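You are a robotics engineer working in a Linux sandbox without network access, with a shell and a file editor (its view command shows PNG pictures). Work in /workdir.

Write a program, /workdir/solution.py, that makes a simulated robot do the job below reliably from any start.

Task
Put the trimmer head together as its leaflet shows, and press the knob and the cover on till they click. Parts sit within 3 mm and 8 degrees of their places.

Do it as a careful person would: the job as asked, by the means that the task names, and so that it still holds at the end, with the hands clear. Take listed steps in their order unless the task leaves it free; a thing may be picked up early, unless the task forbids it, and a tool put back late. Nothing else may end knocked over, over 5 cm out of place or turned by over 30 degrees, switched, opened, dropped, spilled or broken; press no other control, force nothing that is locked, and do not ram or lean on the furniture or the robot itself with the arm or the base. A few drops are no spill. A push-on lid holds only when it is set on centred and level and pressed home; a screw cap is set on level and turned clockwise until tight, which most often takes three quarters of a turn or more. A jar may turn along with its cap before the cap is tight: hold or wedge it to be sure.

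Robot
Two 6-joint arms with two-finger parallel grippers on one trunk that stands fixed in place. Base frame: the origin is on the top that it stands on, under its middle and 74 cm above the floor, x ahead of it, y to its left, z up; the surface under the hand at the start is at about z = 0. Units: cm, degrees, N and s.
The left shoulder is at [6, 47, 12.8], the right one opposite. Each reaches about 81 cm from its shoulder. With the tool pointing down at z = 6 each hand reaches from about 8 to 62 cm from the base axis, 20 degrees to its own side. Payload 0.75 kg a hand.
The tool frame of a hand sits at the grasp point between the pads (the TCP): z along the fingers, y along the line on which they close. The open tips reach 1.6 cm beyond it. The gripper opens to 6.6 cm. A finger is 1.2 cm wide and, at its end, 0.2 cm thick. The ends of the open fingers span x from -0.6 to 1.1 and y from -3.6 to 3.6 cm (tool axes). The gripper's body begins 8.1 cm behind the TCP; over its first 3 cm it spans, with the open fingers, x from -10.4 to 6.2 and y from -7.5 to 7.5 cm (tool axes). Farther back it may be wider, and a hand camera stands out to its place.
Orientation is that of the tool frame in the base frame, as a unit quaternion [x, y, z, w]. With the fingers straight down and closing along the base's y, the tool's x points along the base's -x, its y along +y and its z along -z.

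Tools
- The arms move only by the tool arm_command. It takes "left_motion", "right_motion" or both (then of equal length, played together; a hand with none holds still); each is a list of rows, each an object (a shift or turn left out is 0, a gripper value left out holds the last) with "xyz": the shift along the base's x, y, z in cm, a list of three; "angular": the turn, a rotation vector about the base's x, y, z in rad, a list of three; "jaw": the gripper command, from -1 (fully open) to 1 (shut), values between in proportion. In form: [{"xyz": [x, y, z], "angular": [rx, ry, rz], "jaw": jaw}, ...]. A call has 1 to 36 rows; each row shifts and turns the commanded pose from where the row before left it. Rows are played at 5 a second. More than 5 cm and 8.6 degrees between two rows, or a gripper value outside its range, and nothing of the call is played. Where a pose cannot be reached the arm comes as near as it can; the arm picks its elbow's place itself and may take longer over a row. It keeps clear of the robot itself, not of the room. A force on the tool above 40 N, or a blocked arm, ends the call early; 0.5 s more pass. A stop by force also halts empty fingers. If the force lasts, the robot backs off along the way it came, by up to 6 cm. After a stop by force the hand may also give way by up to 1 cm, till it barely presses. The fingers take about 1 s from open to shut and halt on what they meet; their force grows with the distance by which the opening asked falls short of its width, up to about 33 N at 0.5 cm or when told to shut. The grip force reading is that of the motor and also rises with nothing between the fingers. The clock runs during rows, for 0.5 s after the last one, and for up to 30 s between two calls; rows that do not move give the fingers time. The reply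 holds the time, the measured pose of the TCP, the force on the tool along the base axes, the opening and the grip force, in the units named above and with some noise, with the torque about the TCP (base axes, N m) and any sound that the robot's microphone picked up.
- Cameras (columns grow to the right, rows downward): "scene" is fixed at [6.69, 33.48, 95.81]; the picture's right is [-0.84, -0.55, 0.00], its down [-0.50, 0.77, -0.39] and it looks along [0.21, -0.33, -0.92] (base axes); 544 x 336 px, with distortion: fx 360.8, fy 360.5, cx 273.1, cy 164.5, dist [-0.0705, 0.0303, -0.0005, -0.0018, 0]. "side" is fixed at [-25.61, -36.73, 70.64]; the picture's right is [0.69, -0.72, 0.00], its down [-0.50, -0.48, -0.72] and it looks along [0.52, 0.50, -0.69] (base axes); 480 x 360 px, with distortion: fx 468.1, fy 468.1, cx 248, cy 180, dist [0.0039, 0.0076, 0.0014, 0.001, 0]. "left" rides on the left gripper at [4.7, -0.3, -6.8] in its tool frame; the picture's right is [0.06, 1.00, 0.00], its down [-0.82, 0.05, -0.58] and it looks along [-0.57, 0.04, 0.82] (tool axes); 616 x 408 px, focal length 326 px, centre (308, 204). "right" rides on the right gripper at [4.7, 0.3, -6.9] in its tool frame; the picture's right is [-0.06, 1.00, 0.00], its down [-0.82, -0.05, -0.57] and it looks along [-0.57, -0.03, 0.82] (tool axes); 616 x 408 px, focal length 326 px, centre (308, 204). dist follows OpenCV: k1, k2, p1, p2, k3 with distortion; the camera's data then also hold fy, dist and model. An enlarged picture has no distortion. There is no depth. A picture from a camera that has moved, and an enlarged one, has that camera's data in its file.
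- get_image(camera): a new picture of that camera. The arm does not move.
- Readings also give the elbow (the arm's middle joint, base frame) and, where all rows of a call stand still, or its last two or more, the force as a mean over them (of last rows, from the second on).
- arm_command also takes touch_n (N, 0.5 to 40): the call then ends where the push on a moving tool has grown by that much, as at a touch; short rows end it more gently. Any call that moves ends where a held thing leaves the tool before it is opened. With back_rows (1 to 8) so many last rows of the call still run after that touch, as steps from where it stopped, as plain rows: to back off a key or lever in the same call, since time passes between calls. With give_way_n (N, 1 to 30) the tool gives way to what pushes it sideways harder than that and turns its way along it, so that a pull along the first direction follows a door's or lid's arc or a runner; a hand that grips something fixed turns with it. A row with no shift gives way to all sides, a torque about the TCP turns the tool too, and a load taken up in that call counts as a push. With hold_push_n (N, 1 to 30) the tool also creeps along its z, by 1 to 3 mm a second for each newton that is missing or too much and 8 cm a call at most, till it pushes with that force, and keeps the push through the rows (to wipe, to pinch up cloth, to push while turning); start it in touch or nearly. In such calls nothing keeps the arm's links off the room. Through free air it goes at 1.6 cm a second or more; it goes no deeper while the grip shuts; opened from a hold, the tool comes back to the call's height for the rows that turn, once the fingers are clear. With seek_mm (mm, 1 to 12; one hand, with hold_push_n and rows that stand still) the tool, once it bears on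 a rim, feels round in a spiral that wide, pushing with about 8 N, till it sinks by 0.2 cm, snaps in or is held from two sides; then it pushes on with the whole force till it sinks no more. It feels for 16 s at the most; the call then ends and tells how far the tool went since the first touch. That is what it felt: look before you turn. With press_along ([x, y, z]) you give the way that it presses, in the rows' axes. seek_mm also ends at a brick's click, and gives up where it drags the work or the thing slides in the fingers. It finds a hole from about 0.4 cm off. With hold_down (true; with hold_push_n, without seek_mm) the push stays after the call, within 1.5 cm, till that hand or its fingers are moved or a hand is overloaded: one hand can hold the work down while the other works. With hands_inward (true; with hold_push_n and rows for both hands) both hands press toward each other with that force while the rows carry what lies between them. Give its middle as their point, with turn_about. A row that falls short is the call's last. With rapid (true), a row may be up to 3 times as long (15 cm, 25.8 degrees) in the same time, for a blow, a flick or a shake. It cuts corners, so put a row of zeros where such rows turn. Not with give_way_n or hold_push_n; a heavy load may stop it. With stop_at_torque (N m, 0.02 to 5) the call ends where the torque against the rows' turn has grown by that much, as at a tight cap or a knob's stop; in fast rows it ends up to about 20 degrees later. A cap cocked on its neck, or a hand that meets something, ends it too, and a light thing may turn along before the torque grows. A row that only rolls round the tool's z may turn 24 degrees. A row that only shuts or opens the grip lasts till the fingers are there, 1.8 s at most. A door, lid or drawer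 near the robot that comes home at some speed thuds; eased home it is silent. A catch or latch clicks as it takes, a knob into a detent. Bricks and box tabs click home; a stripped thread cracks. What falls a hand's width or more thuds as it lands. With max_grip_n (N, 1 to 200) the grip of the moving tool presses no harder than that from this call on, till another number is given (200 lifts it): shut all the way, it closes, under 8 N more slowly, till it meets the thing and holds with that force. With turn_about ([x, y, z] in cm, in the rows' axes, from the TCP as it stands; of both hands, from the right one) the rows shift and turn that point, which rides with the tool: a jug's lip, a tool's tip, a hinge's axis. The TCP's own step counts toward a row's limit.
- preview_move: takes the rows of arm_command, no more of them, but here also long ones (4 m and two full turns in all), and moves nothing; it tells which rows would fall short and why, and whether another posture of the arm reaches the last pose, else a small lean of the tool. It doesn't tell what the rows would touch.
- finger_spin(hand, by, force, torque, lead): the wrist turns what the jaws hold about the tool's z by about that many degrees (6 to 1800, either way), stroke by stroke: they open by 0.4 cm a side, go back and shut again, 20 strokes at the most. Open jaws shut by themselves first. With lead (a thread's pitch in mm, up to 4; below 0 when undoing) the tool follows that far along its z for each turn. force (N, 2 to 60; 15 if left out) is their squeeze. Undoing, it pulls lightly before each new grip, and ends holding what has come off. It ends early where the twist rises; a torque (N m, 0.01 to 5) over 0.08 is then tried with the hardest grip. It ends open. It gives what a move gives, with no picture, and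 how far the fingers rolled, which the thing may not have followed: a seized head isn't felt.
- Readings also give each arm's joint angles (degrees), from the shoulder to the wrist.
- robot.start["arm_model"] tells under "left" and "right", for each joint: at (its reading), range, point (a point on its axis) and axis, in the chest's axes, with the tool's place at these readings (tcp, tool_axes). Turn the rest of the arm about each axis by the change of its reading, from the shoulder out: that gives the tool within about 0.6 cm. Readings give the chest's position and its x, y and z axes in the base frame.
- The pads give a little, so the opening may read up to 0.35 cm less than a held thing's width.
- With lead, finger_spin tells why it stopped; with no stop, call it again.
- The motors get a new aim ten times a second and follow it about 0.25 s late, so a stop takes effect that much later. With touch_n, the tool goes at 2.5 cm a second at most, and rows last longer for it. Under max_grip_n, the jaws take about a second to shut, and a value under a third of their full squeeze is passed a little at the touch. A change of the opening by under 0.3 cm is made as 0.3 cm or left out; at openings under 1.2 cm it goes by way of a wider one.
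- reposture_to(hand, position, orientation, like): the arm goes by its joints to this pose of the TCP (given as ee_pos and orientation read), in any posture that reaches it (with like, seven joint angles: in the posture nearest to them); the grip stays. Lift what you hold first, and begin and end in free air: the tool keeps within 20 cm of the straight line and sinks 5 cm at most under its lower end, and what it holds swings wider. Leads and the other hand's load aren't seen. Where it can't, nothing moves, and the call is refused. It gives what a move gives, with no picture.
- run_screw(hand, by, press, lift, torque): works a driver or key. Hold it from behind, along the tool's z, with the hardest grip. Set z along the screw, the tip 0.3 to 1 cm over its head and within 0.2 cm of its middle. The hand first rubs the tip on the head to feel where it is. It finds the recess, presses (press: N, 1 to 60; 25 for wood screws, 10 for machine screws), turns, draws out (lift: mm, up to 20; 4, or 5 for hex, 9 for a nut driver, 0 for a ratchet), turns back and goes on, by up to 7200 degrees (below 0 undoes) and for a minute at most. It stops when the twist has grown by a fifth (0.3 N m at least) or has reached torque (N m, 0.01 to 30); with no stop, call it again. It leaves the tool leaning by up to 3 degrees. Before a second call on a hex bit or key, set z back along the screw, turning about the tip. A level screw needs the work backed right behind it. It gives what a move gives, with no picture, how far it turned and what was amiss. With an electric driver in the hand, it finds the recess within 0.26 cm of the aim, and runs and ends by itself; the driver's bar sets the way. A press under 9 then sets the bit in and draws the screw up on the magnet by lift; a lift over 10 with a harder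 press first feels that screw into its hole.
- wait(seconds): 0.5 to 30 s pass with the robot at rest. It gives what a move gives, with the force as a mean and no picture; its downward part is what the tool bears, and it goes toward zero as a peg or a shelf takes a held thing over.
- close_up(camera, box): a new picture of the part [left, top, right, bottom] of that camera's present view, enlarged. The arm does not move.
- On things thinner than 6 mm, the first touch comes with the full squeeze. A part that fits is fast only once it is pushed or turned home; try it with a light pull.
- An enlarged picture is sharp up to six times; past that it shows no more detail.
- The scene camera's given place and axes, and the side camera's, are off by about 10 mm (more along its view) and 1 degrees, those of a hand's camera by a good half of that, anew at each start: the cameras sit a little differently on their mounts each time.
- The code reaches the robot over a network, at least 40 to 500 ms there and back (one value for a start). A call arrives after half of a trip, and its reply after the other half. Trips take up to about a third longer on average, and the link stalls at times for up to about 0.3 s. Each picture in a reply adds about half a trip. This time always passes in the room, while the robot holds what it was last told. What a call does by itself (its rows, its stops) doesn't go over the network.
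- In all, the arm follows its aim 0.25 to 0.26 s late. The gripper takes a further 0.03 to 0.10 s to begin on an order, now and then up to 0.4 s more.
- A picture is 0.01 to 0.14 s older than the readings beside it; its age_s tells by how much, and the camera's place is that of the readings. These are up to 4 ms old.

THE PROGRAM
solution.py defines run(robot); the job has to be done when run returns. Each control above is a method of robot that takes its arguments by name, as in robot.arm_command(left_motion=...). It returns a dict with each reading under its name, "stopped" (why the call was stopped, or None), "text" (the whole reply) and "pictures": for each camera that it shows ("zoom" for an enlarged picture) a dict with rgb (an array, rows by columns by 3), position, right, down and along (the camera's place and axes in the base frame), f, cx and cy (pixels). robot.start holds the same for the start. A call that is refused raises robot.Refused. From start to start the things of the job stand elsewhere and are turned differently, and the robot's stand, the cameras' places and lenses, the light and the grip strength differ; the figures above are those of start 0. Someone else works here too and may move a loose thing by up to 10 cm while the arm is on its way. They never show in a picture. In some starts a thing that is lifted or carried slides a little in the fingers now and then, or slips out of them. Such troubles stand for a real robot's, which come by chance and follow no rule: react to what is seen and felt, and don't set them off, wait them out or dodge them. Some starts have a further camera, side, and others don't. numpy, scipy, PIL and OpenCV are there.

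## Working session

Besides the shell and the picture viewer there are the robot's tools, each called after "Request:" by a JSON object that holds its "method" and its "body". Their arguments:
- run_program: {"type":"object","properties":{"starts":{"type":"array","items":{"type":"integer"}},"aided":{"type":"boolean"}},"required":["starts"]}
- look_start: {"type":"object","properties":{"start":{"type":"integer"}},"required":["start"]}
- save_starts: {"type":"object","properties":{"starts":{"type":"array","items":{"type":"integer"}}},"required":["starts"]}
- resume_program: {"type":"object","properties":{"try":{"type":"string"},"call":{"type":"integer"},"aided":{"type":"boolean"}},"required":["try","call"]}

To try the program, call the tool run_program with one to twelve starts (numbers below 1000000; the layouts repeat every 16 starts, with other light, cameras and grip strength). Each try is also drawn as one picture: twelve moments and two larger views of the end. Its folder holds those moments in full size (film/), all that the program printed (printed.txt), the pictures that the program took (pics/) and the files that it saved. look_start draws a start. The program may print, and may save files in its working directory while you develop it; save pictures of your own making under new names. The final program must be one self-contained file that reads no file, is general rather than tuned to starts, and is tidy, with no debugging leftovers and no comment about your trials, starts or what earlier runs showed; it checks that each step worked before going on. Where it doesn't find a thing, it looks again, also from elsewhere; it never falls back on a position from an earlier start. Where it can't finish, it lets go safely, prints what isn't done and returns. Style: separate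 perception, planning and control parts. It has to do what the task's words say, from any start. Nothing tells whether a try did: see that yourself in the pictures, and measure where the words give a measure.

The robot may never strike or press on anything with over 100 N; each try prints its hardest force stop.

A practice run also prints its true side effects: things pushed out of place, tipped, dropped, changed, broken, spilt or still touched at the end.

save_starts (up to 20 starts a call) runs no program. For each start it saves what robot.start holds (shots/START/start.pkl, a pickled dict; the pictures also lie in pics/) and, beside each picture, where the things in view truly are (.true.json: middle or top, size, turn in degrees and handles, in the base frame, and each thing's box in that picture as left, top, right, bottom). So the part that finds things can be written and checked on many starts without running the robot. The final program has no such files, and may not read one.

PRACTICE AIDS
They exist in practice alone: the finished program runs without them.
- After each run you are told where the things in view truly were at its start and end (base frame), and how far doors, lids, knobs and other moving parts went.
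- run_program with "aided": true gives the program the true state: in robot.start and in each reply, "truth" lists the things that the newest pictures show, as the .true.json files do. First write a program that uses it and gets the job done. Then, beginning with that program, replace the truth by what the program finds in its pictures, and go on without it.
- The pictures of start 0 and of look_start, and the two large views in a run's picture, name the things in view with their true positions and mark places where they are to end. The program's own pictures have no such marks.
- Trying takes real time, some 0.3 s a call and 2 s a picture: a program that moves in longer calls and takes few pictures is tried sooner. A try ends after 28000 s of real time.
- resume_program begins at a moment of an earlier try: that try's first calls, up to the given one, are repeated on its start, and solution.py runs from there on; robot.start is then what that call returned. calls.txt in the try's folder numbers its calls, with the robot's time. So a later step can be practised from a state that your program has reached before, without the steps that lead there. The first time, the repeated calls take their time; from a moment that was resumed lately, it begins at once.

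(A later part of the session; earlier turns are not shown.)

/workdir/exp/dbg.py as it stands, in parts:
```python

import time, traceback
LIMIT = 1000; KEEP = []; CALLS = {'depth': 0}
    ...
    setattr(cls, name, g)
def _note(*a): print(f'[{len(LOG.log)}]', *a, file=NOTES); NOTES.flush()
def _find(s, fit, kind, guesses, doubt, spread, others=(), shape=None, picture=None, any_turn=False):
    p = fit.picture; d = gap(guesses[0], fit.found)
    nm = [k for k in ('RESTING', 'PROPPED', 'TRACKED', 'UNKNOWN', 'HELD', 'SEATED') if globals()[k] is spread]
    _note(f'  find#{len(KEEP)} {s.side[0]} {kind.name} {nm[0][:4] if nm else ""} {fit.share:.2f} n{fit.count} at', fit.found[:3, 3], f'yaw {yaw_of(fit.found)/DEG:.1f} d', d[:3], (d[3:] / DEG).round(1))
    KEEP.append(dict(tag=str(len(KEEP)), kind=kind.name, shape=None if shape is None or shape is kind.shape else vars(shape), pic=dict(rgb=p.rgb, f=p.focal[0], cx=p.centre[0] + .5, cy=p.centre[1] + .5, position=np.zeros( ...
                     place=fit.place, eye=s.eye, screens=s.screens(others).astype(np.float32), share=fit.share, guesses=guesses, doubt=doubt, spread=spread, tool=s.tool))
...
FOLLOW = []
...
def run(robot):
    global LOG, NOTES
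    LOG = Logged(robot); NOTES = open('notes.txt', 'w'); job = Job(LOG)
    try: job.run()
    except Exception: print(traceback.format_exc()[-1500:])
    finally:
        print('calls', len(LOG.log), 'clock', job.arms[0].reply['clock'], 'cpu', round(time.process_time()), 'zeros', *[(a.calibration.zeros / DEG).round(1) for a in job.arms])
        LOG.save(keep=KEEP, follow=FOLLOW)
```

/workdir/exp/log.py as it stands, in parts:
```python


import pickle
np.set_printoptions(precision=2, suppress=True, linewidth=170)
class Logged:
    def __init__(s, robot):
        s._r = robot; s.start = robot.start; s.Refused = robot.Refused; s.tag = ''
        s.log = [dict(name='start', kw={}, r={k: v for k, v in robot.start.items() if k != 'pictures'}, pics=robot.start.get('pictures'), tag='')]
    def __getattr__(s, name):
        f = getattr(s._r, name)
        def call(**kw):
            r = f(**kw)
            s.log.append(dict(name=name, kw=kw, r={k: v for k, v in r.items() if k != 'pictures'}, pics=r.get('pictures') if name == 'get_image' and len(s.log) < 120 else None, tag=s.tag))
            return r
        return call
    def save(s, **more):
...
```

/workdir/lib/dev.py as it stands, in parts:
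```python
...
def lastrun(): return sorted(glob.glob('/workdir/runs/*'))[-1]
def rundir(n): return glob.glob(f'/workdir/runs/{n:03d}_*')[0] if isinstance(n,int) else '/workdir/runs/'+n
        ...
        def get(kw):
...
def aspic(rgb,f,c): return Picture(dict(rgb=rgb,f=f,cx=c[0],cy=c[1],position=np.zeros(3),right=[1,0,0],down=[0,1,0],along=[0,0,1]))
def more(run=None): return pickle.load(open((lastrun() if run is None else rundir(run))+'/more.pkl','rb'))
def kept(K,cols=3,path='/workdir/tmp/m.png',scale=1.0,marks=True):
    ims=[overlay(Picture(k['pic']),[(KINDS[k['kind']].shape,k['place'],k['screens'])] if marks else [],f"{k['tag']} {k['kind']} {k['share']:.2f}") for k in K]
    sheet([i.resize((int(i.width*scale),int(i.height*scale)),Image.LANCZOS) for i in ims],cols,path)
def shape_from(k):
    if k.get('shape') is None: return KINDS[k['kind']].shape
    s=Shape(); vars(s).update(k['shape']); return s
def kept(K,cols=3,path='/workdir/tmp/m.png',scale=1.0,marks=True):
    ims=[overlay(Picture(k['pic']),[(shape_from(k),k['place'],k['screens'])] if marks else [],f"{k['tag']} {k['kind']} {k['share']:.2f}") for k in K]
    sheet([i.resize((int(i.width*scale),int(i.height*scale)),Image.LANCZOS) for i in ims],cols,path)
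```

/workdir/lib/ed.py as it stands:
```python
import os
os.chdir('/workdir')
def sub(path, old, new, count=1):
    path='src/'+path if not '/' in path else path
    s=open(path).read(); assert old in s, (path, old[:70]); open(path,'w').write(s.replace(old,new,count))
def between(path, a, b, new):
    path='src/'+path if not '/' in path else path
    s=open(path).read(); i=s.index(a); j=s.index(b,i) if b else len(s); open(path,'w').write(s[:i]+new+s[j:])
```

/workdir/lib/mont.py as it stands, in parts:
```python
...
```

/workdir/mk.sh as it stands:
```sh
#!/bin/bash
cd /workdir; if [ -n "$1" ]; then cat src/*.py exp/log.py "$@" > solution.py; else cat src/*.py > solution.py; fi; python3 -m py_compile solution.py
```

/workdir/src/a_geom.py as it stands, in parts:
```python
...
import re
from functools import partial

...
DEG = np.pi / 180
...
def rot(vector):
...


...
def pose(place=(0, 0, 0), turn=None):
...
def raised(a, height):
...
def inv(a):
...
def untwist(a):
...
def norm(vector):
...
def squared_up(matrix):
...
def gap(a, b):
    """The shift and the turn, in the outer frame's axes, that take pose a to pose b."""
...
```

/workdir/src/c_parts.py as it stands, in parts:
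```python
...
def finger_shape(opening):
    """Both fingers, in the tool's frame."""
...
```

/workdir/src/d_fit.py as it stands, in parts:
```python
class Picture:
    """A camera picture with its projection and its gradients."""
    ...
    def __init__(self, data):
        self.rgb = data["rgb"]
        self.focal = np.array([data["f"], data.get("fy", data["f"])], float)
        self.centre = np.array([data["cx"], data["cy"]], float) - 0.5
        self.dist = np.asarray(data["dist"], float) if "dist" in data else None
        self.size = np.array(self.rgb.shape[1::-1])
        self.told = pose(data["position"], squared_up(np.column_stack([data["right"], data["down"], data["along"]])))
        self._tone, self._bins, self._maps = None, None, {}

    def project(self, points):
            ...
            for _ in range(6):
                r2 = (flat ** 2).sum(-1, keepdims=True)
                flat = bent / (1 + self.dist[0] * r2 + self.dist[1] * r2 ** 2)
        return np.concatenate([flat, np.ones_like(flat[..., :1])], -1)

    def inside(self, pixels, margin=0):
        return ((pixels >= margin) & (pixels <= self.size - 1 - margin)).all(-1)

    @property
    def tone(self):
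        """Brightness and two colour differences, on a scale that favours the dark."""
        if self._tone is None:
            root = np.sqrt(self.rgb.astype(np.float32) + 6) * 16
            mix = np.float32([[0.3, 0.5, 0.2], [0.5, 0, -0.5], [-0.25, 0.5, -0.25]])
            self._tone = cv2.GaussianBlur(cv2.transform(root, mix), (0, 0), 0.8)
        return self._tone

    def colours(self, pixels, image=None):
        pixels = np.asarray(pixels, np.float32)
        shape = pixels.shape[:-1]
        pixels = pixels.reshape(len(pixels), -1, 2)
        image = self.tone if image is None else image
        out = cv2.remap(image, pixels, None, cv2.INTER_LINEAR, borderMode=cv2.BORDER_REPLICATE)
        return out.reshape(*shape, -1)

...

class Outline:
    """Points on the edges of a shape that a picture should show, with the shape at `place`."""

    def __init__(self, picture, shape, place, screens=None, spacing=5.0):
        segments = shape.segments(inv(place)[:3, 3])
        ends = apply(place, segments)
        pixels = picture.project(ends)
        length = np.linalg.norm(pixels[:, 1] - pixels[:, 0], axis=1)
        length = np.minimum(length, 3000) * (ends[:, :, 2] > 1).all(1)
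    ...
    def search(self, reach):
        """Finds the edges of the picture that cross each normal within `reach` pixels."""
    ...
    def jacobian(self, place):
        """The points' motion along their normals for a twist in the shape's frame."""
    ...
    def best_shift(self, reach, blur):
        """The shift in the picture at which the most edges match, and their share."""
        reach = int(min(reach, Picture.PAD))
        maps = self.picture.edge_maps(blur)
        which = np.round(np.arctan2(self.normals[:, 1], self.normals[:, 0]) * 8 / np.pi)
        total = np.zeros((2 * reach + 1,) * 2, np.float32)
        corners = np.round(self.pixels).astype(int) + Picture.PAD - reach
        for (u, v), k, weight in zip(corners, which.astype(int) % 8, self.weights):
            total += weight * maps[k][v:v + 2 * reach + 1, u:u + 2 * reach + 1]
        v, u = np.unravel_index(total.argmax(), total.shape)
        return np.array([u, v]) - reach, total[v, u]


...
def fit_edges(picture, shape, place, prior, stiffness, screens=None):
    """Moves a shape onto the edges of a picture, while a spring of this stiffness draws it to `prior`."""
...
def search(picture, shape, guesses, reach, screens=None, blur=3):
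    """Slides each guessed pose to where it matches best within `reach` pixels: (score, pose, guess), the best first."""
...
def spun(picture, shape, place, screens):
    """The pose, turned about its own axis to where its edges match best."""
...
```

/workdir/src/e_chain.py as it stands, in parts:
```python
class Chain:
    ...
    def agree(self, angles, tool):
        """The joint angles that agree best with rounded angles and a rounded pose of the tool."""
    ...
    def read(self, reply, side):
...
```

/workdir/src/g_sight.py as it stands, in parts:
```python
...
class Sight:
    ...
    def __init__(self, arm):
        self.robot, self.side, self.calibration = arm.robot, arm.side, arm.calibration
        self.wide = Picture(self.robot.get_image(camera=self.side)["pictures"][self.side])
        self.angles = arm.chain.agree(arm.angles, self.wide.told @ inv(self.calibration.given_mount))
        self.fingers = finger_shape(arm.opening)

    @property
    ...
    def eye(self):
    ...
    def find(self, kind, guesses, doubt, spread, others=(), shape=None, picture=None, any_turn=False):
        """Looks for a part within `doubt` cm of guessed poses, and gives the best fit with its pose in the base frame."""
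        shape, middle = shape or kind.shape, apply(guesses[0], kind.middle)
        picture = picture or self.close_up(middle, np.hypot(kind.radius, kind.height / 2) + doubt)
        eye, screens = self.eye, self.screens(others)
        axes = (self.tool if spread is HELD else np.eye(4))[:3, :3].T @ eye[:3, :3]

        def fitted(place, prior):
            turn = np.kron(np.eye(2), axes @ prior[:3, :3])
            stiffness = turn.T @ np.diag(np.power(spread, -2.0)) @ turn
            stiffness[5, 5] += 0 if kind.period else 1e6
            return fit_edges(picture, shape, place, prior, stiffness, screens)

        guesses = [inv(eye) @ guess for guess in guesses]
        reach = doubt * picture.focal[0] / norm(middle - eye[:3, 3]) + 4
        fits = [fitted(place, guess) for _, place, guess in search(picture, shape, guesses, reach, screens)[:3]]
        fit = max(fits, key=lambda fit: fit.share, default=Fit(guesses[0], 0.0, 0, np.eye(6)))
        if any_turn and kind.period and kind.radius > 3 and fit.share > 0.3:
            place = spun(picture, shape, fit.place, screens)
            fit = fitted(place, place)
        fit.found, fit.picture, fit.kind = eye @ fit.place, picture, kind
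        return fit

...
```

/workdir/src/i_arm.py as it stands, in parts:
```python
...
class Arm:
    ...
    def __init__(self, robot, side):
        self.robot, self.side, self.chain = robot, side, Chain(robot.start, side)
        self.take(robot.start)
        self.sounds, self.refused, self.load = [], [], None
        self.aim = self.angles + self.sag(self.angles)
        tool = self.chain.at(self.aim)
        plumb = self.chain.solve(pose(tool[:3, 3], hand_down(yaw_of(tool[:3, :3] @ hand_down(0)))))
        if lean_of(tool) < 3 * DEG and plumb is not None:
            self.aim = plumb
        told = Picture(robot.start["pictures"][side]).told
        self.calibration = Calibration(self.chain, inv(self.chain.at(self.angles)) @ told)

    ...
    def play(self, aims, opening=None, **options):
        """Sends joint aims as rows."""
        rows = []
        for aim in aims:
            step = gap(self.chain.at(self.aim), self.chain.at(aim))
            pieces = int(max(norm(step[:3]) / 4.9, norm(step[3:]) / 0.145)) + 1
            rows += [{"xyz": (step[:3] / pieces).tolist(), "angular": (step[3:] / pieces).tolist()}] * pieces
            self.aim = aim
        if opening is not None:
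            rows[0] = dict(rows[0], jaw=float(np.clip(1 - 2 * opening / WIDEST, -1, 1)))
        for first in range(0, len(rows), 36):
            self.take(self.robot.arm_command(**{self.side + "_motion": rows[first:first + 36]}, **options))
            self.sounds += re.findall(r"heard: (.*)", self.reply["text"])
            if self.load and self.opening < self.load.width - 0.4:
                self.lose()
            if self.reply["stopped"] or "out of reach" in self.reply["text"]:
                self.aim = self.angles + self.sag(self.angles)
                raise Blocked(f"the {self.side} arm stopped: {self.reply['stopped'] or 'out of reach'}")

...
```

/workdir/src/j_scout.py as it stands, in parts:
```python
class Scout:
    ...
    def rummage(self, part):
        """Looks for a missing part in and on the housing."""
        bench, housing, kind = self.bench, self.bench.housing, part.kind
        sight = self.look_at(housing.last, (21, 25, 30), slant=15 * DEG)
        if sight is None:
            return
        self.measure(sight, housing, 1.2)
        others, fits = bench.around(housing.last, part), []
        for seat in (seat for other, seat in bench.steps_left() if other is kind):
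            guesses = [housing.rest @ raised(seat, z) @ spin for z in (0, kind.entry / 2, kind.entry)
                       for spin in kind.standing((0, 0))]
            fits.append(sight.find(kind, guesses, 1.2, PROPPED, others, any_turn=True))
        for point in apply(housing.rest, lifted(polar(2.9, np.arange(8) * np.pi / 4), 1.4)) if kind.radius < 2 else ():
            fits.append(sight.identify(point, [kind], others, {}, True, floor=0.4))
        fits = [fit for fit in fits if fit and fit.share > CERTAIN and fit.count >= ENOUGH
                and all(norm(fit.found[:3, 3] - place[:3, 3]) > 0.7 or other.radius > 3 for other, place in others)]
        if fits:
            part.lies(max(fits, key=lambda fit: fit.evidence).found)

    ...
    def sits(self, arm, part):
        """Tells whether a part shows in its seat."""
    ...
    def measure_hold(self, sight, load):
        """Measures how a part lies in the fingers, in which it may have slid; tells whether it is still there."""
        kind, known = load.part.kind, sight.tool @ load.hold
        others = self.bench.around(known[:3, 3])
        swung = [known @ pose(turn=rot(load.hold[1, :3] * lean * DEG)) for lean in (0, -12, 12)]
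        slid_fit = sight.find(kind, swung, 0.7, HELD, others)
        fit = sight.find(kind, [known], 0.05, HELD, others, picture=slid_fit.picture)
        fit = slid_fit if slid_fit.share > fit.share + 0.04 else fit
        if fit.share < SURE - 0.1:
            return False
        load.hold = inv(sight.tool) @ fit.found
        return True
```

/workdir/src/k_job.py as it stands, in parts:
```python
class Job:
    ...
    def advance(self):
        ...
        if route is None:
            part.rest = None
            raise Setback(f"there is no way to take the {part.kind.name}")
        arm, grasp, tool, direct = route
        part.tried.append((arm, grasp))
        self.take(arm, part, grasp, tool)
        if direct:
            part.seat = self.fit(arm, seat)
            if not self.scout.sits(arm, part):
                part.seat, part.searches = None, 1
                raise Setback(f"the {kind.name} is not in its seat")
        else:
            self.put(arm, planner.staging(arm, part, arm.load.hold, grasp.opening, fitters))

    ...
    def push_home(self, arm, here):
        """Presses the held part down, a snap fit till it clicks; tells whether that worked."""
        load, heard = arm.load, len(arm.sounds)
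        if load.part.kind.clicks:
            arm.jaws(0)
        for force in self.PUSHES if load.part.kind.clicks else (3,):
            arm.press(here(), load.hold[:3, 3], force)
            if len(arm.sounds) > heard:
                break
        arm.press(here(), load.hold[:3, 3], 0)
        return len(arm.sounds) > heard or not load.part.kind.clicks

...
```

```bash
cd /workdir && python3 - <<'EOF'
exec(open('/workdir/lib/dev.py').read())
for run in ('030_start23','030_start5'):
    fs=sorted(glob.glob(f'runs/{run}/pics/*.json')); last=None; out=[]
    for f in fs:
        if 'true' in f: continue
        d=json.load(open(f)); name=f.split('/')[-1][:-5]
        if 'scene' in name or 'side' in name: continue
        T=pose(d['position'],squared_up(np.column_stack([d['right'],d['down'],d['along']])))
        if 'zoom' in name:
            g=gap(last,T); out.append(f'{name[:3]}:{norm(g[:3]):.2f}/{norm(g[3:])/DEG:.2f}')
        else: last=T; out.append('|')
    print(run,' '.join(out))
print(d)
EOF
```

```text
030_start23 | | | | | 012:0.01/0.02 | | 020:0.01/0.00 | 025:0.00/0.01 | 031:0.02/0.03 | 037:0.01/0.01 | 043:0.02/0.02 | 048:0.01/0.01 | 052:0.02/0.03 | 056:0.01/0.01 | 060:0.01/0.01 | | | 074:0.01/0.01 075:0.01/0.02 076:0.02/0.04 | 080:0.01/0.01 081:0.02/0.03 082:0.03/0.05 | 088:0.01/0.02 089:0.02/0.05 090:0.04/0.09 091:0.05/0.11 092:0.07/0.13 | 097:0.01/0.02 098:0.03/0.05 | | | | | 113:0.01/0.02 | 117:0.00/0.01 | 120:0.01/0.02 | 124:0.00/0.01 | 127:0.00/0.01 | 132:0.01/0.01 | 137:0.00/0.01 | 147:0.01/0.03 | 155:0.01/0.00 156:0.04/0.02 | 160:0.01/0.01 | 164:0.00/0.00 | 171:0.02/0.04 | 174:0.00/0.01 | 177:0.01/0.01 | 180:0.01/0.02 | 184:0.00/0.00 | 189:0.01/0.02 191:0.02/0.04 | 195:0.01/0.02 196:0.03/0.05 | 209:0.01/0.03 | 217:0.01/0.01 218:0.04/0.05 | 221:0.01/0.02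 | 225:0.01/0.01 | 229:0.02/0.02 | 232:0.00/0.00 | 236:0.01/0.02 | 241:0.01/0.00 | 259:0.01/0.01 | 266:0.02/0.03 267:0.11/0.24 | 271:0.01/0.02 | 274:0.02/0.02 | 277:0.02/0.03 | 280:0.01/0.01 | 284:0.01/0.02 | 289:0.00/0.02 | 304:0.00/0.02 | 312:0.02/0.03 313:0.18/0.31 | 316:0.01/0.02 | 319:0.01/0.02 | 323:0.01/0.02 | 326:0.00/0.01 | 330:0.03/0.05 | 334:0.03/0.05 | | 354:0.02/0.04 355:0.22/0.42 | 359:0.01/0.02 | 362:0.02/0.25 | 365:0.01/0.02 | 368:0.00/0.01 | 372:0.01/0.00 373:0.02/0.00 | 378:0.02/0.02 379:0.04/0.06 | 397:0.00/0.04 | 409:0.01/0.03 410:0.17/0.39 | 416:0.01/0.01 | | | | | 434:0.01/0.02 | 437:0.00/0.00 | | | | 447:0.02/0.01 | 451:0.02/0.04 | 462:0.01/0.03 | 473:0.02/0.04 474:0.26/0.46 | 478:0.01/0.02 479:0.20/0.50 | 484:0.02/0.03 485:0.05/0.09 | | | | | | | | | | | 519:0.01/0.02 520:0.03/0.05 | | | | | | | | | | |
030_start5 | | | | | 013:0.01/0.01 | | 020:0.00/0.01 | 024:0.01/0.01 | 030:0.01/0.01 | 036:0.01/0.01 | | 046:0.01/0.00 | 053:0.01/0.01 | 059:0.00/0.01 | 062:0.01/0.00 | | | 076:0.00/0.01 077:0.01/0.02 078:0.02/0.05 | 085:0.00/0.01 086:0.01/0.02 | 090:0.01/0.01 091:0.01/0.03 092:0.02/0.04 093:0.04/0.05 094:0.04/0.07 095:0.04/0.08 096:0.04/0.09 | | 105:0.00/0.01 106:0.02/0.03 | 112:0.01/0.01 113:0.02/0.03 114:0.02/0.05 | 119:0.01/0.01 | 125:0.01/0.01 | 128:0.01/0.01 | 131:0.01/0.01 | 135:0.01/0.01 | 142:0.01/0.02 | 149:0.01/0.02 | 152:0.01/0.02 | 156:0.00/0.01 | 160:0.00/0.01 | 164:0.00/0.01 | 172:0.01/0.02 | 175:0.00/0.01 | 178:0.00/0.01 | 182:0.01/0.01 | 185:0.00/0.00 | 189:0.01/0.01 | 195:0.00/0.01 | 210:0.01/0.03 | 217:0.01/0.00 218:0.06/0.01 | 222:0.01/0.00 | 225:0.01/0.02 | 228:0.01/0.01 | 231:0.00/0.00 | 235:0.01/0.01 | 242:0.00/0.01 | 262:0.02/0.02 | 269:0.01/0.01 271:0.04/0.05 | 274:0.01/0.01 | 278:0.01/0.01 | 281:0.01/0.02 | 284:0.01/0.02 |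 289:0.01/0.02 | 294:0.00/0.01 | 317:0.01/0.02 | 325:0.01/0.01 326:0.04/0.05 | 329:0.01/0.01 | 332:0.01/0.01 | 336:0.00/0.01 | 340:0.00/0.00 | 344:0.01/0.04 | 348:0.00/0.01 | 355:0.01/0.02 | 363:0.02/0.03 364:0.19/0.32 | 367:0.01/0.01 | 370:0.01/0.02 | 374:0.00/0.01 | 377:0.00/0.00 | 382:0.02/0.04 | 386:0.02/0.02 | | 409:0.02/0.02 410:0.24/0.32 | 416:0.01/0.01 | 419:0.01/0.01 | 422:0.01/0.02 | 425:0.01/0.02 | 430:0.01/0.02 | 438:0.01/0.02 | 441:0.00/0.01 | 444:0.01/0.02 | 448:0.01/0.01 | 451:0.01/0.01 | 455:0.08/0.18 456:0.09/0.22 | 460:0.00/0.01 461:0.02/0.05 | 471:0.00/0.02 | 481:0.01/0.03 482:0.23/0.46 | 486:0.00/0.01 | | | | 496:0.01/0.02 | 501:0.00/0.01 | | 521:0.01/0.02 522:0.26/0.73 | 525:0.01/0.02 526:0.13/0.27
{'position': [22.86, -5.58, 18.27], 'right': [-0.8778, 0.4781, -0.0266], 'down': [0.3865, 0.7402, 0.5502], 'along': [0.2827, 0.4727, -0.8346], 'f': 498.1, 'cx': 298.1, 'cy': 311.7, 'age_s': 0.029}
```

```bash
cd /workdir && cp -r src tmp/src_bak5 && cat runs/030_*/notes.txt | grep -o "heard: [^']*" | sort | uniq -c; python3 - <<'EOF'
exec(open('lib/ed.py').read())
sub('a_geom.py','from functools import partial','from functools import cached_property, lru_cache, partial')
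sub('d_fit.py','''        self._tone, self._bins, self._maps = None, None, {}
''','')
between('d_fit.py','''    @property
    def tone(self):''','''    def colours(''','''    @cached_property
    def tone(self):
        """Brightness and two colour differences, on a scale that favours the dark."""
        root = np.sqrt(self.rgb.astype(np.float32) + 6) * 16
        mix = np.float32([[0.3, 0.5, 0.2], [0.5, 0, -0.5], [-0.25, 0.5, -0.25]])
        return cv2.GaussianBlur(cv2.transform(root, mix), (0, 0), 0.8)

''')
between('d_fit.py','''    @property
    def bins(self):''','''class Outline:''','''
@lru_cache(maxsize=2)
def edge_maps(picture, blur):
    """The strength of a picture's sharp edges in each of eight directions, widened by `blur` pixels and padded."""
    sharp = cv2.GaussianBlur(picture.tone, (0, 0), 0.9) - cv2.GaussianBlur(picture.tone, (0, 0), 4.0)
    gx, gy = (cv2.Sobel(sharp, cv2.CV_32F, *d, scale=0.125) for d in ((1, 0), (0, 1)))
    xx, yy, xy = (gx * gx).sum(2), (gy * gy).sum(2), (gx * gy).sum(2)
    strength = np.hypot(xx - yy, 2 * xy)
    strength /= strength + max(0.5, 8 * float(np.median(strength)))
    angle = np.arctan2(2 * xy, xx - yy) / 2
    disc = cv2.getStructuringElement(cv2.MORPH_ELLIPSE, (2 * blur + 1,) * 2)
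    maps = (cv2.dilate(strength * np.cos(angle - k * np.pi / 8) ** 8, disc) for k in range(8))
    return [np.pad(cv2.GaussianBlur(edges, (0, 0), 0.5 + blur / 2), Picture.PAD) for edges in maps]


def hidden(points, faces, slack=0.06):
    """Which points lie behind a face; all are given in the camera's frame."""
    out, faces = np.zeros(len(points), bool), faces[(faces[:, :, 2] > 0.5).all(1)]
    if not len(faces) or not len(points):
        return out
    sides = np.cross(faces, np.roll(faces, -1, 1))
    volume = np.einsum("ij,ij->i", sides[:, 0], faces[:, 2])
    keep = np.abs(volume) > 1e-7
    sides = (sides[keep] / volume[keep, None, None]).astype(np.float32)
    corners, spots = (faces[keep, :, :2] / faces[keep, :, 2:]).T, points[:, :2] / np.maximum(points[:, 2:], 0.1)
    low, high, count = corners.min(1), corners.max(1), int(np.sqrt(len(points) / 80)) + 1
    for strip in np.array_split(np.argsort(spots[:, 0]), count):
        for tile in np.array_split(strip[np.argsort(spots[strip, 1])], count):
            near = ((low <= spots[tile].max(0)[:, None]) & (high >= spots[tile].min(0)[:, None])).all(0)
            here = points[tile].astype(np.float32)
            a, b, c = (here @ sides[near, k].T for k in range(3))
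            out[tile] = ((a >= 0) & (b >= 0) & (c >= 0) & (a + b + c > 1 + slack / here[:, 2:])).any(1)
    return out


''')
sub('d_fit.py','maps = self.picture.edge_maps(blur)','maps = edge_maps(self.picture, blur)')
EOF
cat > tmp/prof.py <<'EOF'
exec(open('/workdir/lib/dev.py').read())
import time,resource
K=more('030_start23')['keep']
for i in (163,141,126,40,20):
    k=K[i]; p=Picture(k['pic']); s=shape_from(k); t=time.process_time()
    f=fit_edges(p,s,k['place'],k['place'],np.eye(6),k['screens'].astype(float)); t1=time.process_time()
    q=spun(p,s,k['place'],k['screens'].astype(float)); print(i,k['kind'],len(s.faces),k['share'],f.share,f.count,round(t1-t,2),round(time.process_time()-t1,2),untwist(inv(q)@k['place'])[5]/DEG)
print(resource.getrusage(0).ru_maxrss/1e3)
EOF
python3 tmp/prof.py
```

```text
     24 heard: snap
163 housing 4492 0.8197930538751133 0.8200221831036407 540 0.09 1.54 179.9999999999999
141 housing 3812 0.8091550158463299 0.8073031142886569 887 0.09 1.51 179.99999999999986
126 housing 3164 0.7052866879206312 0.7115735156563945 922 0.08 1.39 -1.0985389289749112e-13
40 hub 432 0.46215260726466795 0.4904562966621126 360 0.03 0.44 -110.99999999999983
20 spring 576 0.2311263259844622 0.24753805193943357 185 0.03 0.42 -0.999999999999917
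289.996
```

```bash
cd /workdir && python3 - <<'EOF'
exec(open('lib/ed.py').read())
sub('g_sight.py','''        self.angles = arm.chain.agree(arm.angles, self.wide.told @ inv(self.calibration.given_mount))
        self.fingers = finger_shape(arm.opening)
''','''        self.first = self.angles = arm.chain.agree(arm.angles, self.wide.told @ inv(self.calibration.given_mount))
        self.fingers = finger_shape(arm.opening)

    def heed(self, picture):
        """Takes on the posture in which a picture was taken, since the arm creeps while it rests."""
        creep = gap(*(one.told @ inv(self.calibration.given_mount) for one in (self.wide, picture)))
        self.angles = self.first + np.linalg.lstsq(self.calibration.chain.jacobian(self.first), creep, rcond=1e-3)[0]
''')
sub('g_sight.py','''        eye, screens = self.eye, self.screens(others)
        axes''','''        self.heed(picture)
        eye, screens = self.eye, self.screens(others)
        axes''')
sub('i_arm.py','self.sounds, self.refused, self.load = [], [], None','self.clicks, self.refused, self.load = 0, [], None')
sub('i_arm.py','''self.sounds += re.findall(r"heard: (.*)", self.reply["text"])''','''self.clicks += bool(re.search("heard:.*(snap|click)", self.reply["text"]))''')
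sub('k_job.py','load, heard = arm.load, len(arm.sounds)','load, before = arm.load, arm.clicks')
sub('k_job.py','if len(arm.sounds) > heard:','if arm.clicks > before:')
sub('k_job.py','return len(arm.sounds) > heard or','return arm.clicks > before or')
sub('k_job.py','if not self.scout.sits(arm, part):','if not self.scout.sits(arm, part) and not kind.clicks:')
sub('j_scout.py','''> 0.7 or other.radius > 3 for other''','''> 0.7 or other is not kind for other''')
sub('j_scout.py','''        swung = [known @ pose(turn=rot(load.hold[1, :3] * lean * DEG)) for lean in (0, -12, 12)]
''','''        swung = [known @ pose(turn=rot(load.hold[1, :3] * lean * DEG)) for lean in (0, -12, 12)] + [raised(known, -1.1)]
''')
s=open('exp/dbg.py').read()
s=s.replace("    KEEP.append(dict(tag=","    KEEP.append(0); _dump(dict(tag=").replace("tag=str(len(KEEP))","tag=str(len(KEEP)-1)")
s=s.replace("def _note(","def _dump(x):\n    with open('keep.pkl','ab') as f: pickle.dump(x,f)\ndef _note(")
s=s.replace("LOG.save(keep=KEEP, follow=FOLLOW)","LOG.save(follow=FOLLOW)").replace("'cpu', round(time.process_time()),","'cpu', round(time.process_time()), 'MB', resource.getrusage(0).ru_maxrss // 1000,").replace("import time, traceback","import time, traceback, resource")
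open('exp/dbg.py','w').write(s)
s=open('exp/log.py').read().replace("pics=r.get('pictures') if name == 'get_image' and len(s.log) < 120 else None","pics=None"); open('exp/log.py','w').write(s)
open('lib/dev.py','a').write('''
def more(run=None):
    d=lastrun() if run is None else rundir(run)
    out=pickle.load(open(d+'/more.pkl','rb')) if os.path.exists(d+'/more.pkl') else {}
    if os.path.exists(d+'/keep.pkl'):
        out['keep']=[]; f=open(d+'/keep.pkl','rb')
        while True:
            try: out['keep'].append(pickle.load(f))
            except EOFError: break
    return out
''')
EOF
./mk.sh exp/dbg.py; rm -f runs/0[012]*/more.pkl
```

```text
(no output)
```

Request:
{"method": "run_program", "body": {"starts": [32,33,34,35,36,38,39,40,41,42,44,46], "aided": true}}

```text
start 32: the program ran to its end; ended at 737 s after 451 calls; force stops 0; side effects: none; picture: runs/031_start32/film.png
truly, at the start (base frame, cm): trimmer head housing middle [32.8, -1.7, 1.9], turned -78.0 degrees; line eyelet middle [39.1, 20.3, 0.9], turned 9.0 degrees; line eyelet middle [16.6, 15.1, 0.9], turned -136.0 degrees; drive hub middle [23.3, 3.3, 1.1], turned 161.0 degrees; bump spring middle [29.5, 9.1, 1.3], turned 8.0 degrees; wound spool middle [21.3, 29.7, 2.2], turned -94.0 degrees; bump knob middle [43.9, -10.6, 1.4], turned -23.0 degrees; spool cover middle [15.0, -13.4, 1.3], turned -38.0 degrees; trimmer head leaflet middle [61.4, -5.8, 13.3], turned -98.0 degrees
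truly, at the end (base frame, cm): trimmer head housing middle [32.8, -1.7, 1.9], turned -76.0 degrees; line eyelet middle [34.0, -6.4, 2.9], turned -76.0 degrees; line eyelet middle [31.7, 3.0, 2.9], turned -76.0 degrees; drive hub middle [32.8, -1.7, 1.5], turned 164.0 degrees; bump spring middle [32.8, -1.6, 3.1], turned 23.0 degrees; wound spool middle [32.8, -1.7, 3.1], turned -109.0 degrees; bump knob middle [32.8, -1.7, 5.0], turned -8.0 degrees; spool cover middle [32.8, -1.7, 4.3], turned -76.0 degrees
The trimmer head is together.
calls 452 clock 610.0 cpu 80 MB 317 zeros [-0.5 -0.1 -0.3  0.6  2.5  1.6] [ 0.5 -0.2 -0.  -0.1 -0.7 -1.7]

start 33: the program ran to its end; ended at 860 s after 444 calls; force stops 0; side effects: none; picture: runs/031_start33/film.png
truly, at the start (base frame, cm): trimmer head housing middle [42.6, -3.3, 1.9], turned -144.0 degrees; line eyelet middle [47.8, 16.3, 0.9], turned 1.0 degrees; line eyelet middle [44.0, 12.2, 0.9], turned 146.0 degrees; drive hub middle [26.5, 26.7, 1.1], turned -114.0 degrees; bump spring middle [26.5, 12.5, 1.3], turned -118.0 degrees; wound spool middle [14.9, 8.1, 2.2], turned -93.0 degrees; bump knob middle [18.8, -10.4, 1.4], turned 20.0 degrees; spool cover middle [43.9, -19.7, 1.3], turned -31.0 degrees; trimmer head leaflet middle [64.9, 3.4, 13.3], turned -86.0 degrees
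truly, at the end (base frame, cm): trimmer head housing middle [42.6, -3.1, 1.9], turned -145.0 degrees; line eyelet middle [46.6, -0.3, 2.9], turned 35.0 degrees; line eyelet middle [38.7, -5.8, 2.9], turned -145.0 degrees; drive hub middle [42.7, -3.0, 1.5], turned -145.0 degrees; bump spring middle [42.7, -3.0, 3.1], turned -141.0 degrees; wound spool middle [42.7, -3.1, 3.1], turned -58.0 degrees; bump knob middle [42.7, -3.1, 5.0], turned -5.0 degrees; spool cover middle [42.6, -3.1, 4.3], turned 35.0 degrees
Taking a step up again: the spool is not where it was
The trimmer head is together.
calls 445 clock 693.5 cpu 76 MB 348 zeros [-1.  -0.  -0.1  3.  -0.1 -1.5] [-0.7 -0.4  0.2  2.   0.1  0.4]

start 34: the program ran to its end; ended at 611 s after 383 calls; force stops 0; side effects: none; picture: runs/031_start34/film.png
truly, at the start (base frame, cm): trimmer head housing middle [27.5, 14.1, 1.9], turned 107.0 degrees; line eyelet middle [37.1, 15.0, 0.9], turned 150.0 degrees; line eyelet middle [17.0, 12.4, 0.9], turned 18.0 degrees; drive hub middle [9.1, 10.2, 1.1], turned 144.0 degrees; bump spring middle [39.4, 19.0, 1.3], turned 98.0 degrees; wound spool middle [24.4, 32.1, 2.2], turned -166.0 degrees; bump knob middle [11.5, -4.1, 1.4], turned 6.0 degrees; spool cover middle [36.9, -4.5, 1.3], turned 116.0 degrees; trimmer head leaflet middle [59.5, 15.7, 13.3], turned -96.0 degrees
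truly, at the end (base frame, cm): trimmer head housing middle [27.6, 13.8, 1.9], turned 107.0 degrees; line eyelet middle [29.1, 9.1, 2.9], turned 107.0 degrees; line eyelet middle [26.2, 18.4, 2.9], turned 107.0 degrees; drive hub middle [27.6, 13.8, 1.5], turned 107.0 degrees; bump spring middle [27.7, 13.8, 3.1], turned 93.0 degrees; wound spool middle [27.6, 13.7, 3.1], turned -173.0 degrees; bump knob middle [27.6, 13.7, 5.0], turned -81.0 degrees; spool cover middle [27.6, 13.8, 4.3], turned 107.0 degrees
The trimmer head is together.
calls 384 clock 611.2 cpu 62 MB 226 zeros [ 0.1  0.   0.3 -0.9 -0.7 -0.8] [-0.2 -0.1  0.4  1.  -1.2  1.8]

start 35: the program ran to its end; ended at 680 s after 397 calls; force stops 0; side effects: none; picture: runs/031_start35/film.png
truly, at the start (base frame, cm): trimmer head housing middle [40.8, -4.6, 1.9], turned 178.0 degrees; line eyelet middle [22.6, -9.1, 0.9], turned 179.0 degrees; line eyelet middle [35.5, 4.9, 0.9], turned -107.0 degrees; drive hub middle [42.9, 27.3, 1.1], turned 147.0 degrees; bump spring middle [49.2, 6.8, 1.3], turned 96.0 degrees; wound spool middle [27.1, 17.8, 2.2], turned 86.0 degrees; bump knob middle [41.6, -42.2, 1.4], turned 139.0 degrees; spool cover middle [37.7, -19.3, 1.3], turned -138.0 degrees; trimmer head leaflet middle [62.8, -5.2, 13.3], turned -93.0 degrees
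truly, at the end (base frame, cm): trimmer head housing middle [39.5, -4.2, 1.9], turned 172.0 degrees; line eyelet middle [44.3, -4.9, 2.9], turned 172.0 degrees; line eyelet middle [34.7, -3.6, 2.9], turned 172.0 degrees; drive hub middle [39.5, -4.3, 1.5], turned 112.0 degrees; bump spring middle [39.5, -4.3, 3.1], turned 87.0 degrees; wound spool middle [39.5, -4.3, 3.1], turned 80.0 degrees; bump knob middle [39.5, -4.3, 5.0], turned -169.0 degrees; spool cover middle [39.5, -4.2, 4.3], turned 173.0 degrees
The trimmer head is together.
calls 398 clock 530.4 cpu 66 MB 230 zeros [-0.4  0.2  0.4  0.6 -0.3  2.4] [-0.2 -0.3  0.3  1.6 -1.1  1.6]

start 36: the program ran to its end; ended at 767 s after 413 calls; force stops 0; side effects: none; picture: runs/031_start36/film.png
truly, at the start (base frame, cm): trimmer head housing middle [28.9, -2.7, 1.9], turned 167.0 degrees; line eyelet middle [38.9, 3.0, 0.9], turned 13.0 degrees; line eyelet middle [16.6, 0.7, 0.9], turned 161.0 degrees; drive hub middle [38.4, -2.6, 1.1], turned 50.0 degrees; bump spring middle [31.7, 19.2, 1.3], turned 47.0 degrees; wound spool middle [21.9, 33.1, 2.2], turned -98.0 degrees; bump knob middle [18.4, -18.6, 1.4], turned -133.0 degrees; spool cover middle [53.3, -20.0, 1.3], turned 67.0 degrees; trimmer head leaflet middle [65.7, 12.3, 13.3], turned -79.0 degrees
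truly, at the end (base frame, cm): trimmer head housing middle [28.5, -2.7, 1.9], turned 166.0 degrees; line eyelet middle [23.8, -1.5, 2.9], turned -15.0 degrees; line eyelet middle [33.2, -3.9, 2.9], turned 166.0 degrees; drive hub middle [28.5, -2.7, 1.5], turned 106.0 degrees; bump spring middle [28.5, -2.7, 3.1], turned 12.0 degrees; wound spool middle [28.5, -2.7, 3.1], turned -127.0 degrees; bump knob middle [28.5, -2.7, 5.0], turned -147.0 degrees; spool cover middle [28.5, -2.7, 4.3], turned 166.0 degrees
The trimmer head is together.
calls 414 clock 619.0 cpu 72 MB 227 zeros [ 0.   0.1 -0.1 -0.3 -0.6 -2.2] [-1.3 -0.4  0.6  4.4 -1.3 -2.1]

start 38: the program ran to its end; ended at 756 s after 459 calls; force stops 0; side effects: none; picture: runs/031_start38/film.png
truly, at the start (base frame, cm): trimmer head housing middle [32.0, 12.8, 1.9], turned 171.0 degrees; line eyelet middle [23.3, -0.7, 0.9], turned 109.0 degrees; line eyelet middle [15.4, 10.4, 0.9], turned -45.0 degrees; drive hub middle [10.6, -1.7, 1.1], turned 42.0 degrees; bump spring middle [10.0, 6.4, 1.3], turned 0.0 degrees; wound spool middle [23.3, 27.8, 2.2], turned 116.0 degrees; bump knob middle [30.0, 1.2, 1.4], turned -69.0 degrees; spool cover middle [27.0, -24.5, 1.6], turned -111.0 degrees; trimmer head leaflet middle [54.8, -5.5, 13.3], turned -94.0 degrees
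truly, at the end (base frame, cm): trimmer head housing middle [31.4, 13.1, 1.9], turned 179.0 degrees; line eyelet middle [26.6, 13.1, 2.9], turned 180.0 degrees; line eyelet middle [36.3, 13.0, 2.9], turned 0.0 degrees; wound spool middle [31.4, 13.1, 3.1], turned 97.0 degrees; bump knob middle [31.4, 13.1, 5.0], turned -72.0 degrees; spool cover middle [31.4, 13.1, 4.3], turned 0.0 degrees
The trimmer head is together.
calls 460 clock 756.4 cpu 83 MB 348 zeros [ 0.8 -0.  -0.9 -0.8 -0.6 -3. ] [-0.8 -0.1 -0.3  1.7  1.9 -0.5]

start 39: the program ran to its end; ended at 742 s after 438 calls; force stops 0; side effects: none; picture: runs/031_start39/film.png
truly, at the start (base frame, cm): trimmer head housing middle [36.6, 23.9, 1.9], turned -48.0 degrees; line eyelet middle [16.7, 9.5, 0.9], turned 106.0 degrees; line eyelet middle [22.5, 22.8, 0.9], turned 59.0 degrees; drive hub middle [44.1, 5.7, 1.1], turned -92.0 degrees; bump spring middle [33.9, 11.1, 1.3], turned 137.0 degrees; wound spool middle [22.0, 39.9, 2.2], turned -73.0 degrees; bump knob middle [32.4, 2.3, 1.4], turned 74.0 degrees; spool cover middle [28.9, -22.4, 1.4], turned -78.0 degrees; trimmer head leaflet middle [59.2, -7.7, 13.3], turned -83.0 degrees
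truly, at the end (base frame, cm): trimmer head housing middle [36.5, 23.8, 1.9], turned -48.0 degrees; line eyelet middle [33.2, 27.4, 2.9], turned 133.0 degrees; line eyelet middle [39.8, 20.2, 2.9], turned -48.0 degrees; wound spool middle [36.5, 23.8, 3.1], turned -91.0 degrees; bump knob middle [36.5, 23.8, 5.0], turned 87.0 degrees; spool cover middle [36.5, 23.8, 4.3], turned -47.0 degrees
The trimmer head is together.
calls 439 clock 741.6 cpu 78 MB 332 zeros [-0.4 -0.2 -0.1 -0.6  0.6 -4.3] [-0.9 -0.2 -0.7  4.3 -0.5 -0.1]

start 40: the program ran to its end; ended at 631 s after 395 calls; force stops 0; side effects: none; picture: runs/031_start40/film.png
truly, at the start (base frame, cm): trimmer head housing middle [32.0, 1.1, 1.9], turned 97.0 degrees; line eyelet middle [33.3, 29.2, 0.9], turned -65.0 degrees; line eyelet middle [24.3, 12.2, 0.9], turned -119.0 degrees; drive hub middle [21.5, -1.9, 1.1], turned -45.0 degrees; bump spring middle [21.5, 4.9, 1.3], turned -169.0 degrees; wound spool middle [42.1, 17.5, 2.2], turned 107.0 degrees; bump knob middle [27.1, -15.0, 1.4], turned -81.0 degrees; spool cover middle [39.9, -14.0, 1.3], turned 111.0 degrees; trimmer head leaflet middle [61.6, -4.5, 13.3], turned -85.0 degrees
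truly, at the end (base frame, cm): trimmer head housing middle [32.1, 1.1, 1.9], turned 94.0 degrees; line eyelet middle [31.8, 5.9, 2.9], turned -85.0 degrees; line eyelet middle [32.5, -3.7, 2.9], turned 94.0 degrees; drive hub middle [32.2, 1.1, 1.5], turned -26.0 degrees; bump spring middle [32.1, 1.0, 3.1], turned -144.0 degrees; wound spool middle [32.1, 1.0, 3.1], turned 95.0 degrees; bump knob middle [32.1, 1.0, 5.0], turned -62.0 degrees; spool cover middle [32.1, 1.1, 4.3], turned 94.0 degrees
The trimmer head is together.
calls 396 clock 489.8 cpu 72 MB 230 zeros [-2.3 -0.1 -0.1  5.9  0.9  0.3] [ 0.3  0.1  0.1 -0.3 -1.   3.5]

start 41: the program ran to its end; ended at 831 s after 478 calls; force stops 0; side effects: none; picture: runs/031_start41/film.png
truly, at the start (base frame, cm): trimmer head housing middle [17.0, -6.2, 1.9], turned 37.0 degrees; line eyelet middle [24.6, 22.7, 0.9], turned 103.0 degrees; line eyelet middle [12.5, -17.2, 0.9], turned 162.0 degrees; drive hub middle [22.9, 4.7, 1.1], turned -99.0 degrees; bump spring middle [27.6, -21.3, 1.3], turned -51.0 degrees; wound spool middle [8.4, 17.8, 2.2], turned 153.0 degrees; bump knob middle [20.1, -18.1, 1.4], turned -174.0 degrees; spool cover middle [3.3, -29.9, 1.3], turned -131.0 degrees; trimmer head leaflet middle [48.8, 1.1, 13.3], turned -89.0 degrees
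truly, at the end (base frame, cm): trimmer head housing middle [17.0, -5.7, 1.9], turned 36.0 degrees; line eyelet middle [20.9, -2.9, 2.9], turned 36.0 degrees; line eyelet middle [13.1, -8.6, 2.9], turned -144.0 degrees; wound spool middle [16.9, -5.7, 3.1], turned 165.0 degrees; bump knob middle [16.9, -5.7, 5.0], turned -167.0 degrees; spool cover middle [17.0, -5.7, 4.3], turned -143.0 degrees
The trimmer head is together.
calls 479 clock 649.9 cpu 87 MB 348 zeros [-0.1 -0.1 -0.2 -0.1  2.7  0.2] [ 1.   0.  -0.1 -2.2  1.1  1.6]

start 42: the program ran to its end; ended at 585 s after 385 calls; force stops 0; side effects: none; picture: runs/031_start42/film.png
truly, at the start (base frame, cm): trimmer head housing middle [28.8, 11.1, 1.9], turned -78.0 degrees; line eyelet middle [19.6, 10.0, 0.9], turned 81.0 degrees; line eyelet middle [39.2, 27.7, 0.9], turned 120.0 degrees; drive hub middle [28.5, 20.6, 1.1], turned -24.0 degrees; bump spring middle [15.5, 0.9, 1.3], turned 40.0 degrees; wound spool middle [19.9, 36.8, 2.2], turned 112.0 degrees; bump knob middle [39.1, -9.1, 1.4], turned 68.0 degrees; spool cover middle [25.1, -24.4, 1.5], turned -37.0 degrees; trimmer head leaflet middle [58.7, 10.3, 13.3], turned -96.0 degrees
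truly, at the end (base frame, cm): trimmer head housing middle [28.7, 11.2, 1.9], turned -79.0 degrees; line eyelet middle [27.8, 15.9, 2.9], turned 101.0 degrees; line eyelet middle [29.7, 6.4, 2.9], turned 101.0 degrees; drive hub middle [28.7, 11.1, 1.5], turned -20.0 degrees; bump spring middle [28.7, 11.2, 3.1], turned -32.0 degrees; wound spool middle [28.7, 11.1, 3.1], turned 96.0 degrees; bump knob middle [28.7, 11.1, 5.0], turned 93.0 degrees; spool cover middle [28.7, 11.2, 4.3], turned -79.0 degrees
The trimmer head is together.
calls 386 clock 435.0 cpu 64 MB 233 zeros [ 0.2 -0.1 -0.3 -1.3  0.8  0.4] [-0.  -0.   0.   0.1  0.3  2.4]

start 44: the program ran to its end; ended at 668 s after 425 calls; force stops 0; side effects: none; picture: runs/031_start44/film.png
truly, at the start (base frame, cm): trimmer head housing middle [34.1, 4.0, 1.9], turned -91.0 degrees; line eyelet middle [28.0, -10.7, 0.9], turned 64.0 degrees; line eyelet middle [18.0, 14.3, 0.9], turned -79.0 degrees; drive hub middle [14.3, 19.4, 1.1], turned 172.0 degrees; bump spring middle [32.1, -6.5, 1.3], turned -105.0 degrees; wound spool middle [24.2, 29.4, 2.2], turned 172.0 degrees; bump knob middle [11.5, -12.2, 1.4], turned 117.0 degrees; spool cover middle [50.2, -23.8, 1.3], turned -173.0 degrees; trimmer head leaflet middle [61.3, 8.5, 13.3], turned -72.0 degrees
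truly, at the end (base frame, cm): trimmer head housing middle [34.6, 4.0, 1.9], turned -93.0 degrees; line eyelet middle [34.4, -0.8, 2.9], turned 87.0 degrees; line eyelet middle [34.8, 8.8, 2.9], turned -93.0 degrees; drive hub middle [34.6, 4.0, 1.5], turned 147.0 degrees; bump spring middle [34.6, 4.0, 3.1], turned -100.0 degrees; wound spool middle [34.6, 4.0, 3.1], turned 160.0 degrees; bump knob middle [34.6, 4.0, 5.0], turned 54.0 degrees; spool cover middle [34.6, 4.0, 4.3], turned -92.0 degrees
The trimmer head is together.
calls 426 clock 521.4 cpu 74 MB 232 zeros [-0.6 -0.2 -0.1  3.3 -1.5 -2.4] [ 0.1  0.   0.2 -1.8 -0.1  0.2]

start 46: the program ran to its end; ended at 673 s after 400 calls; force stops 0; side effects: none; picture: runs/031_start46/film.png
truly, at the start (base frame, cm): trimmer head housing middle [32.8, -1.2, 1.9], turned 166.0 degrees; line eyelet middle [17.3, -8.9, 0.9], turned 27.0 degrees; line eyelet middle [40.7, 38.5, 0.9], turned -2.0 degrees; drive hub middle [17.9, 7.7, 1.1], turned -75.0 degrees; bump spring middle [30.8, 36.2, 1.3], turned -19.0 degrees; wound spool middle [37.1, 26.2, 2.2], turned 147.0 degrees; bump knob middle [29.4, 11.1, 1.4], turned 12.0 degrees; spool cover middle [26.9, -25.0, 1.5], turned -10.0 degrees
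truly, at the end (base frame, cm): trimmer head housing middle [32.9, -0.8, 1.9], turned 163.0 degrees; line eyelet middle [28.3, 0.6, 2.9], turned -17.0 degrees; line eyelet middle [37.6, -2.2, 2.9], turned -17.0 degrees; drive hub middle [32.9, -0.8, 1.5], turned -17.0 degrees; bump spring middle [32.8, -0.8, 3.1], turned -65.0 degrees; wound spool middle [32.9, -0.8, 3.1], turned 129.0 degrees; bump knob middle [32.9, -0.8, 5.0], turned 11.0 degrees; spool cover middle [32.9, -0.8, 4.3], turned -17.0 degrees
The trimmer head is together.
calls 401 clock 604.8 cpu 70 MB 229 zeros [-0.4 -0.2 -0.5  1.7 -0.4  3. ] [ 0.8  0.  -0.  -2.3 -1.6  1.4]
```

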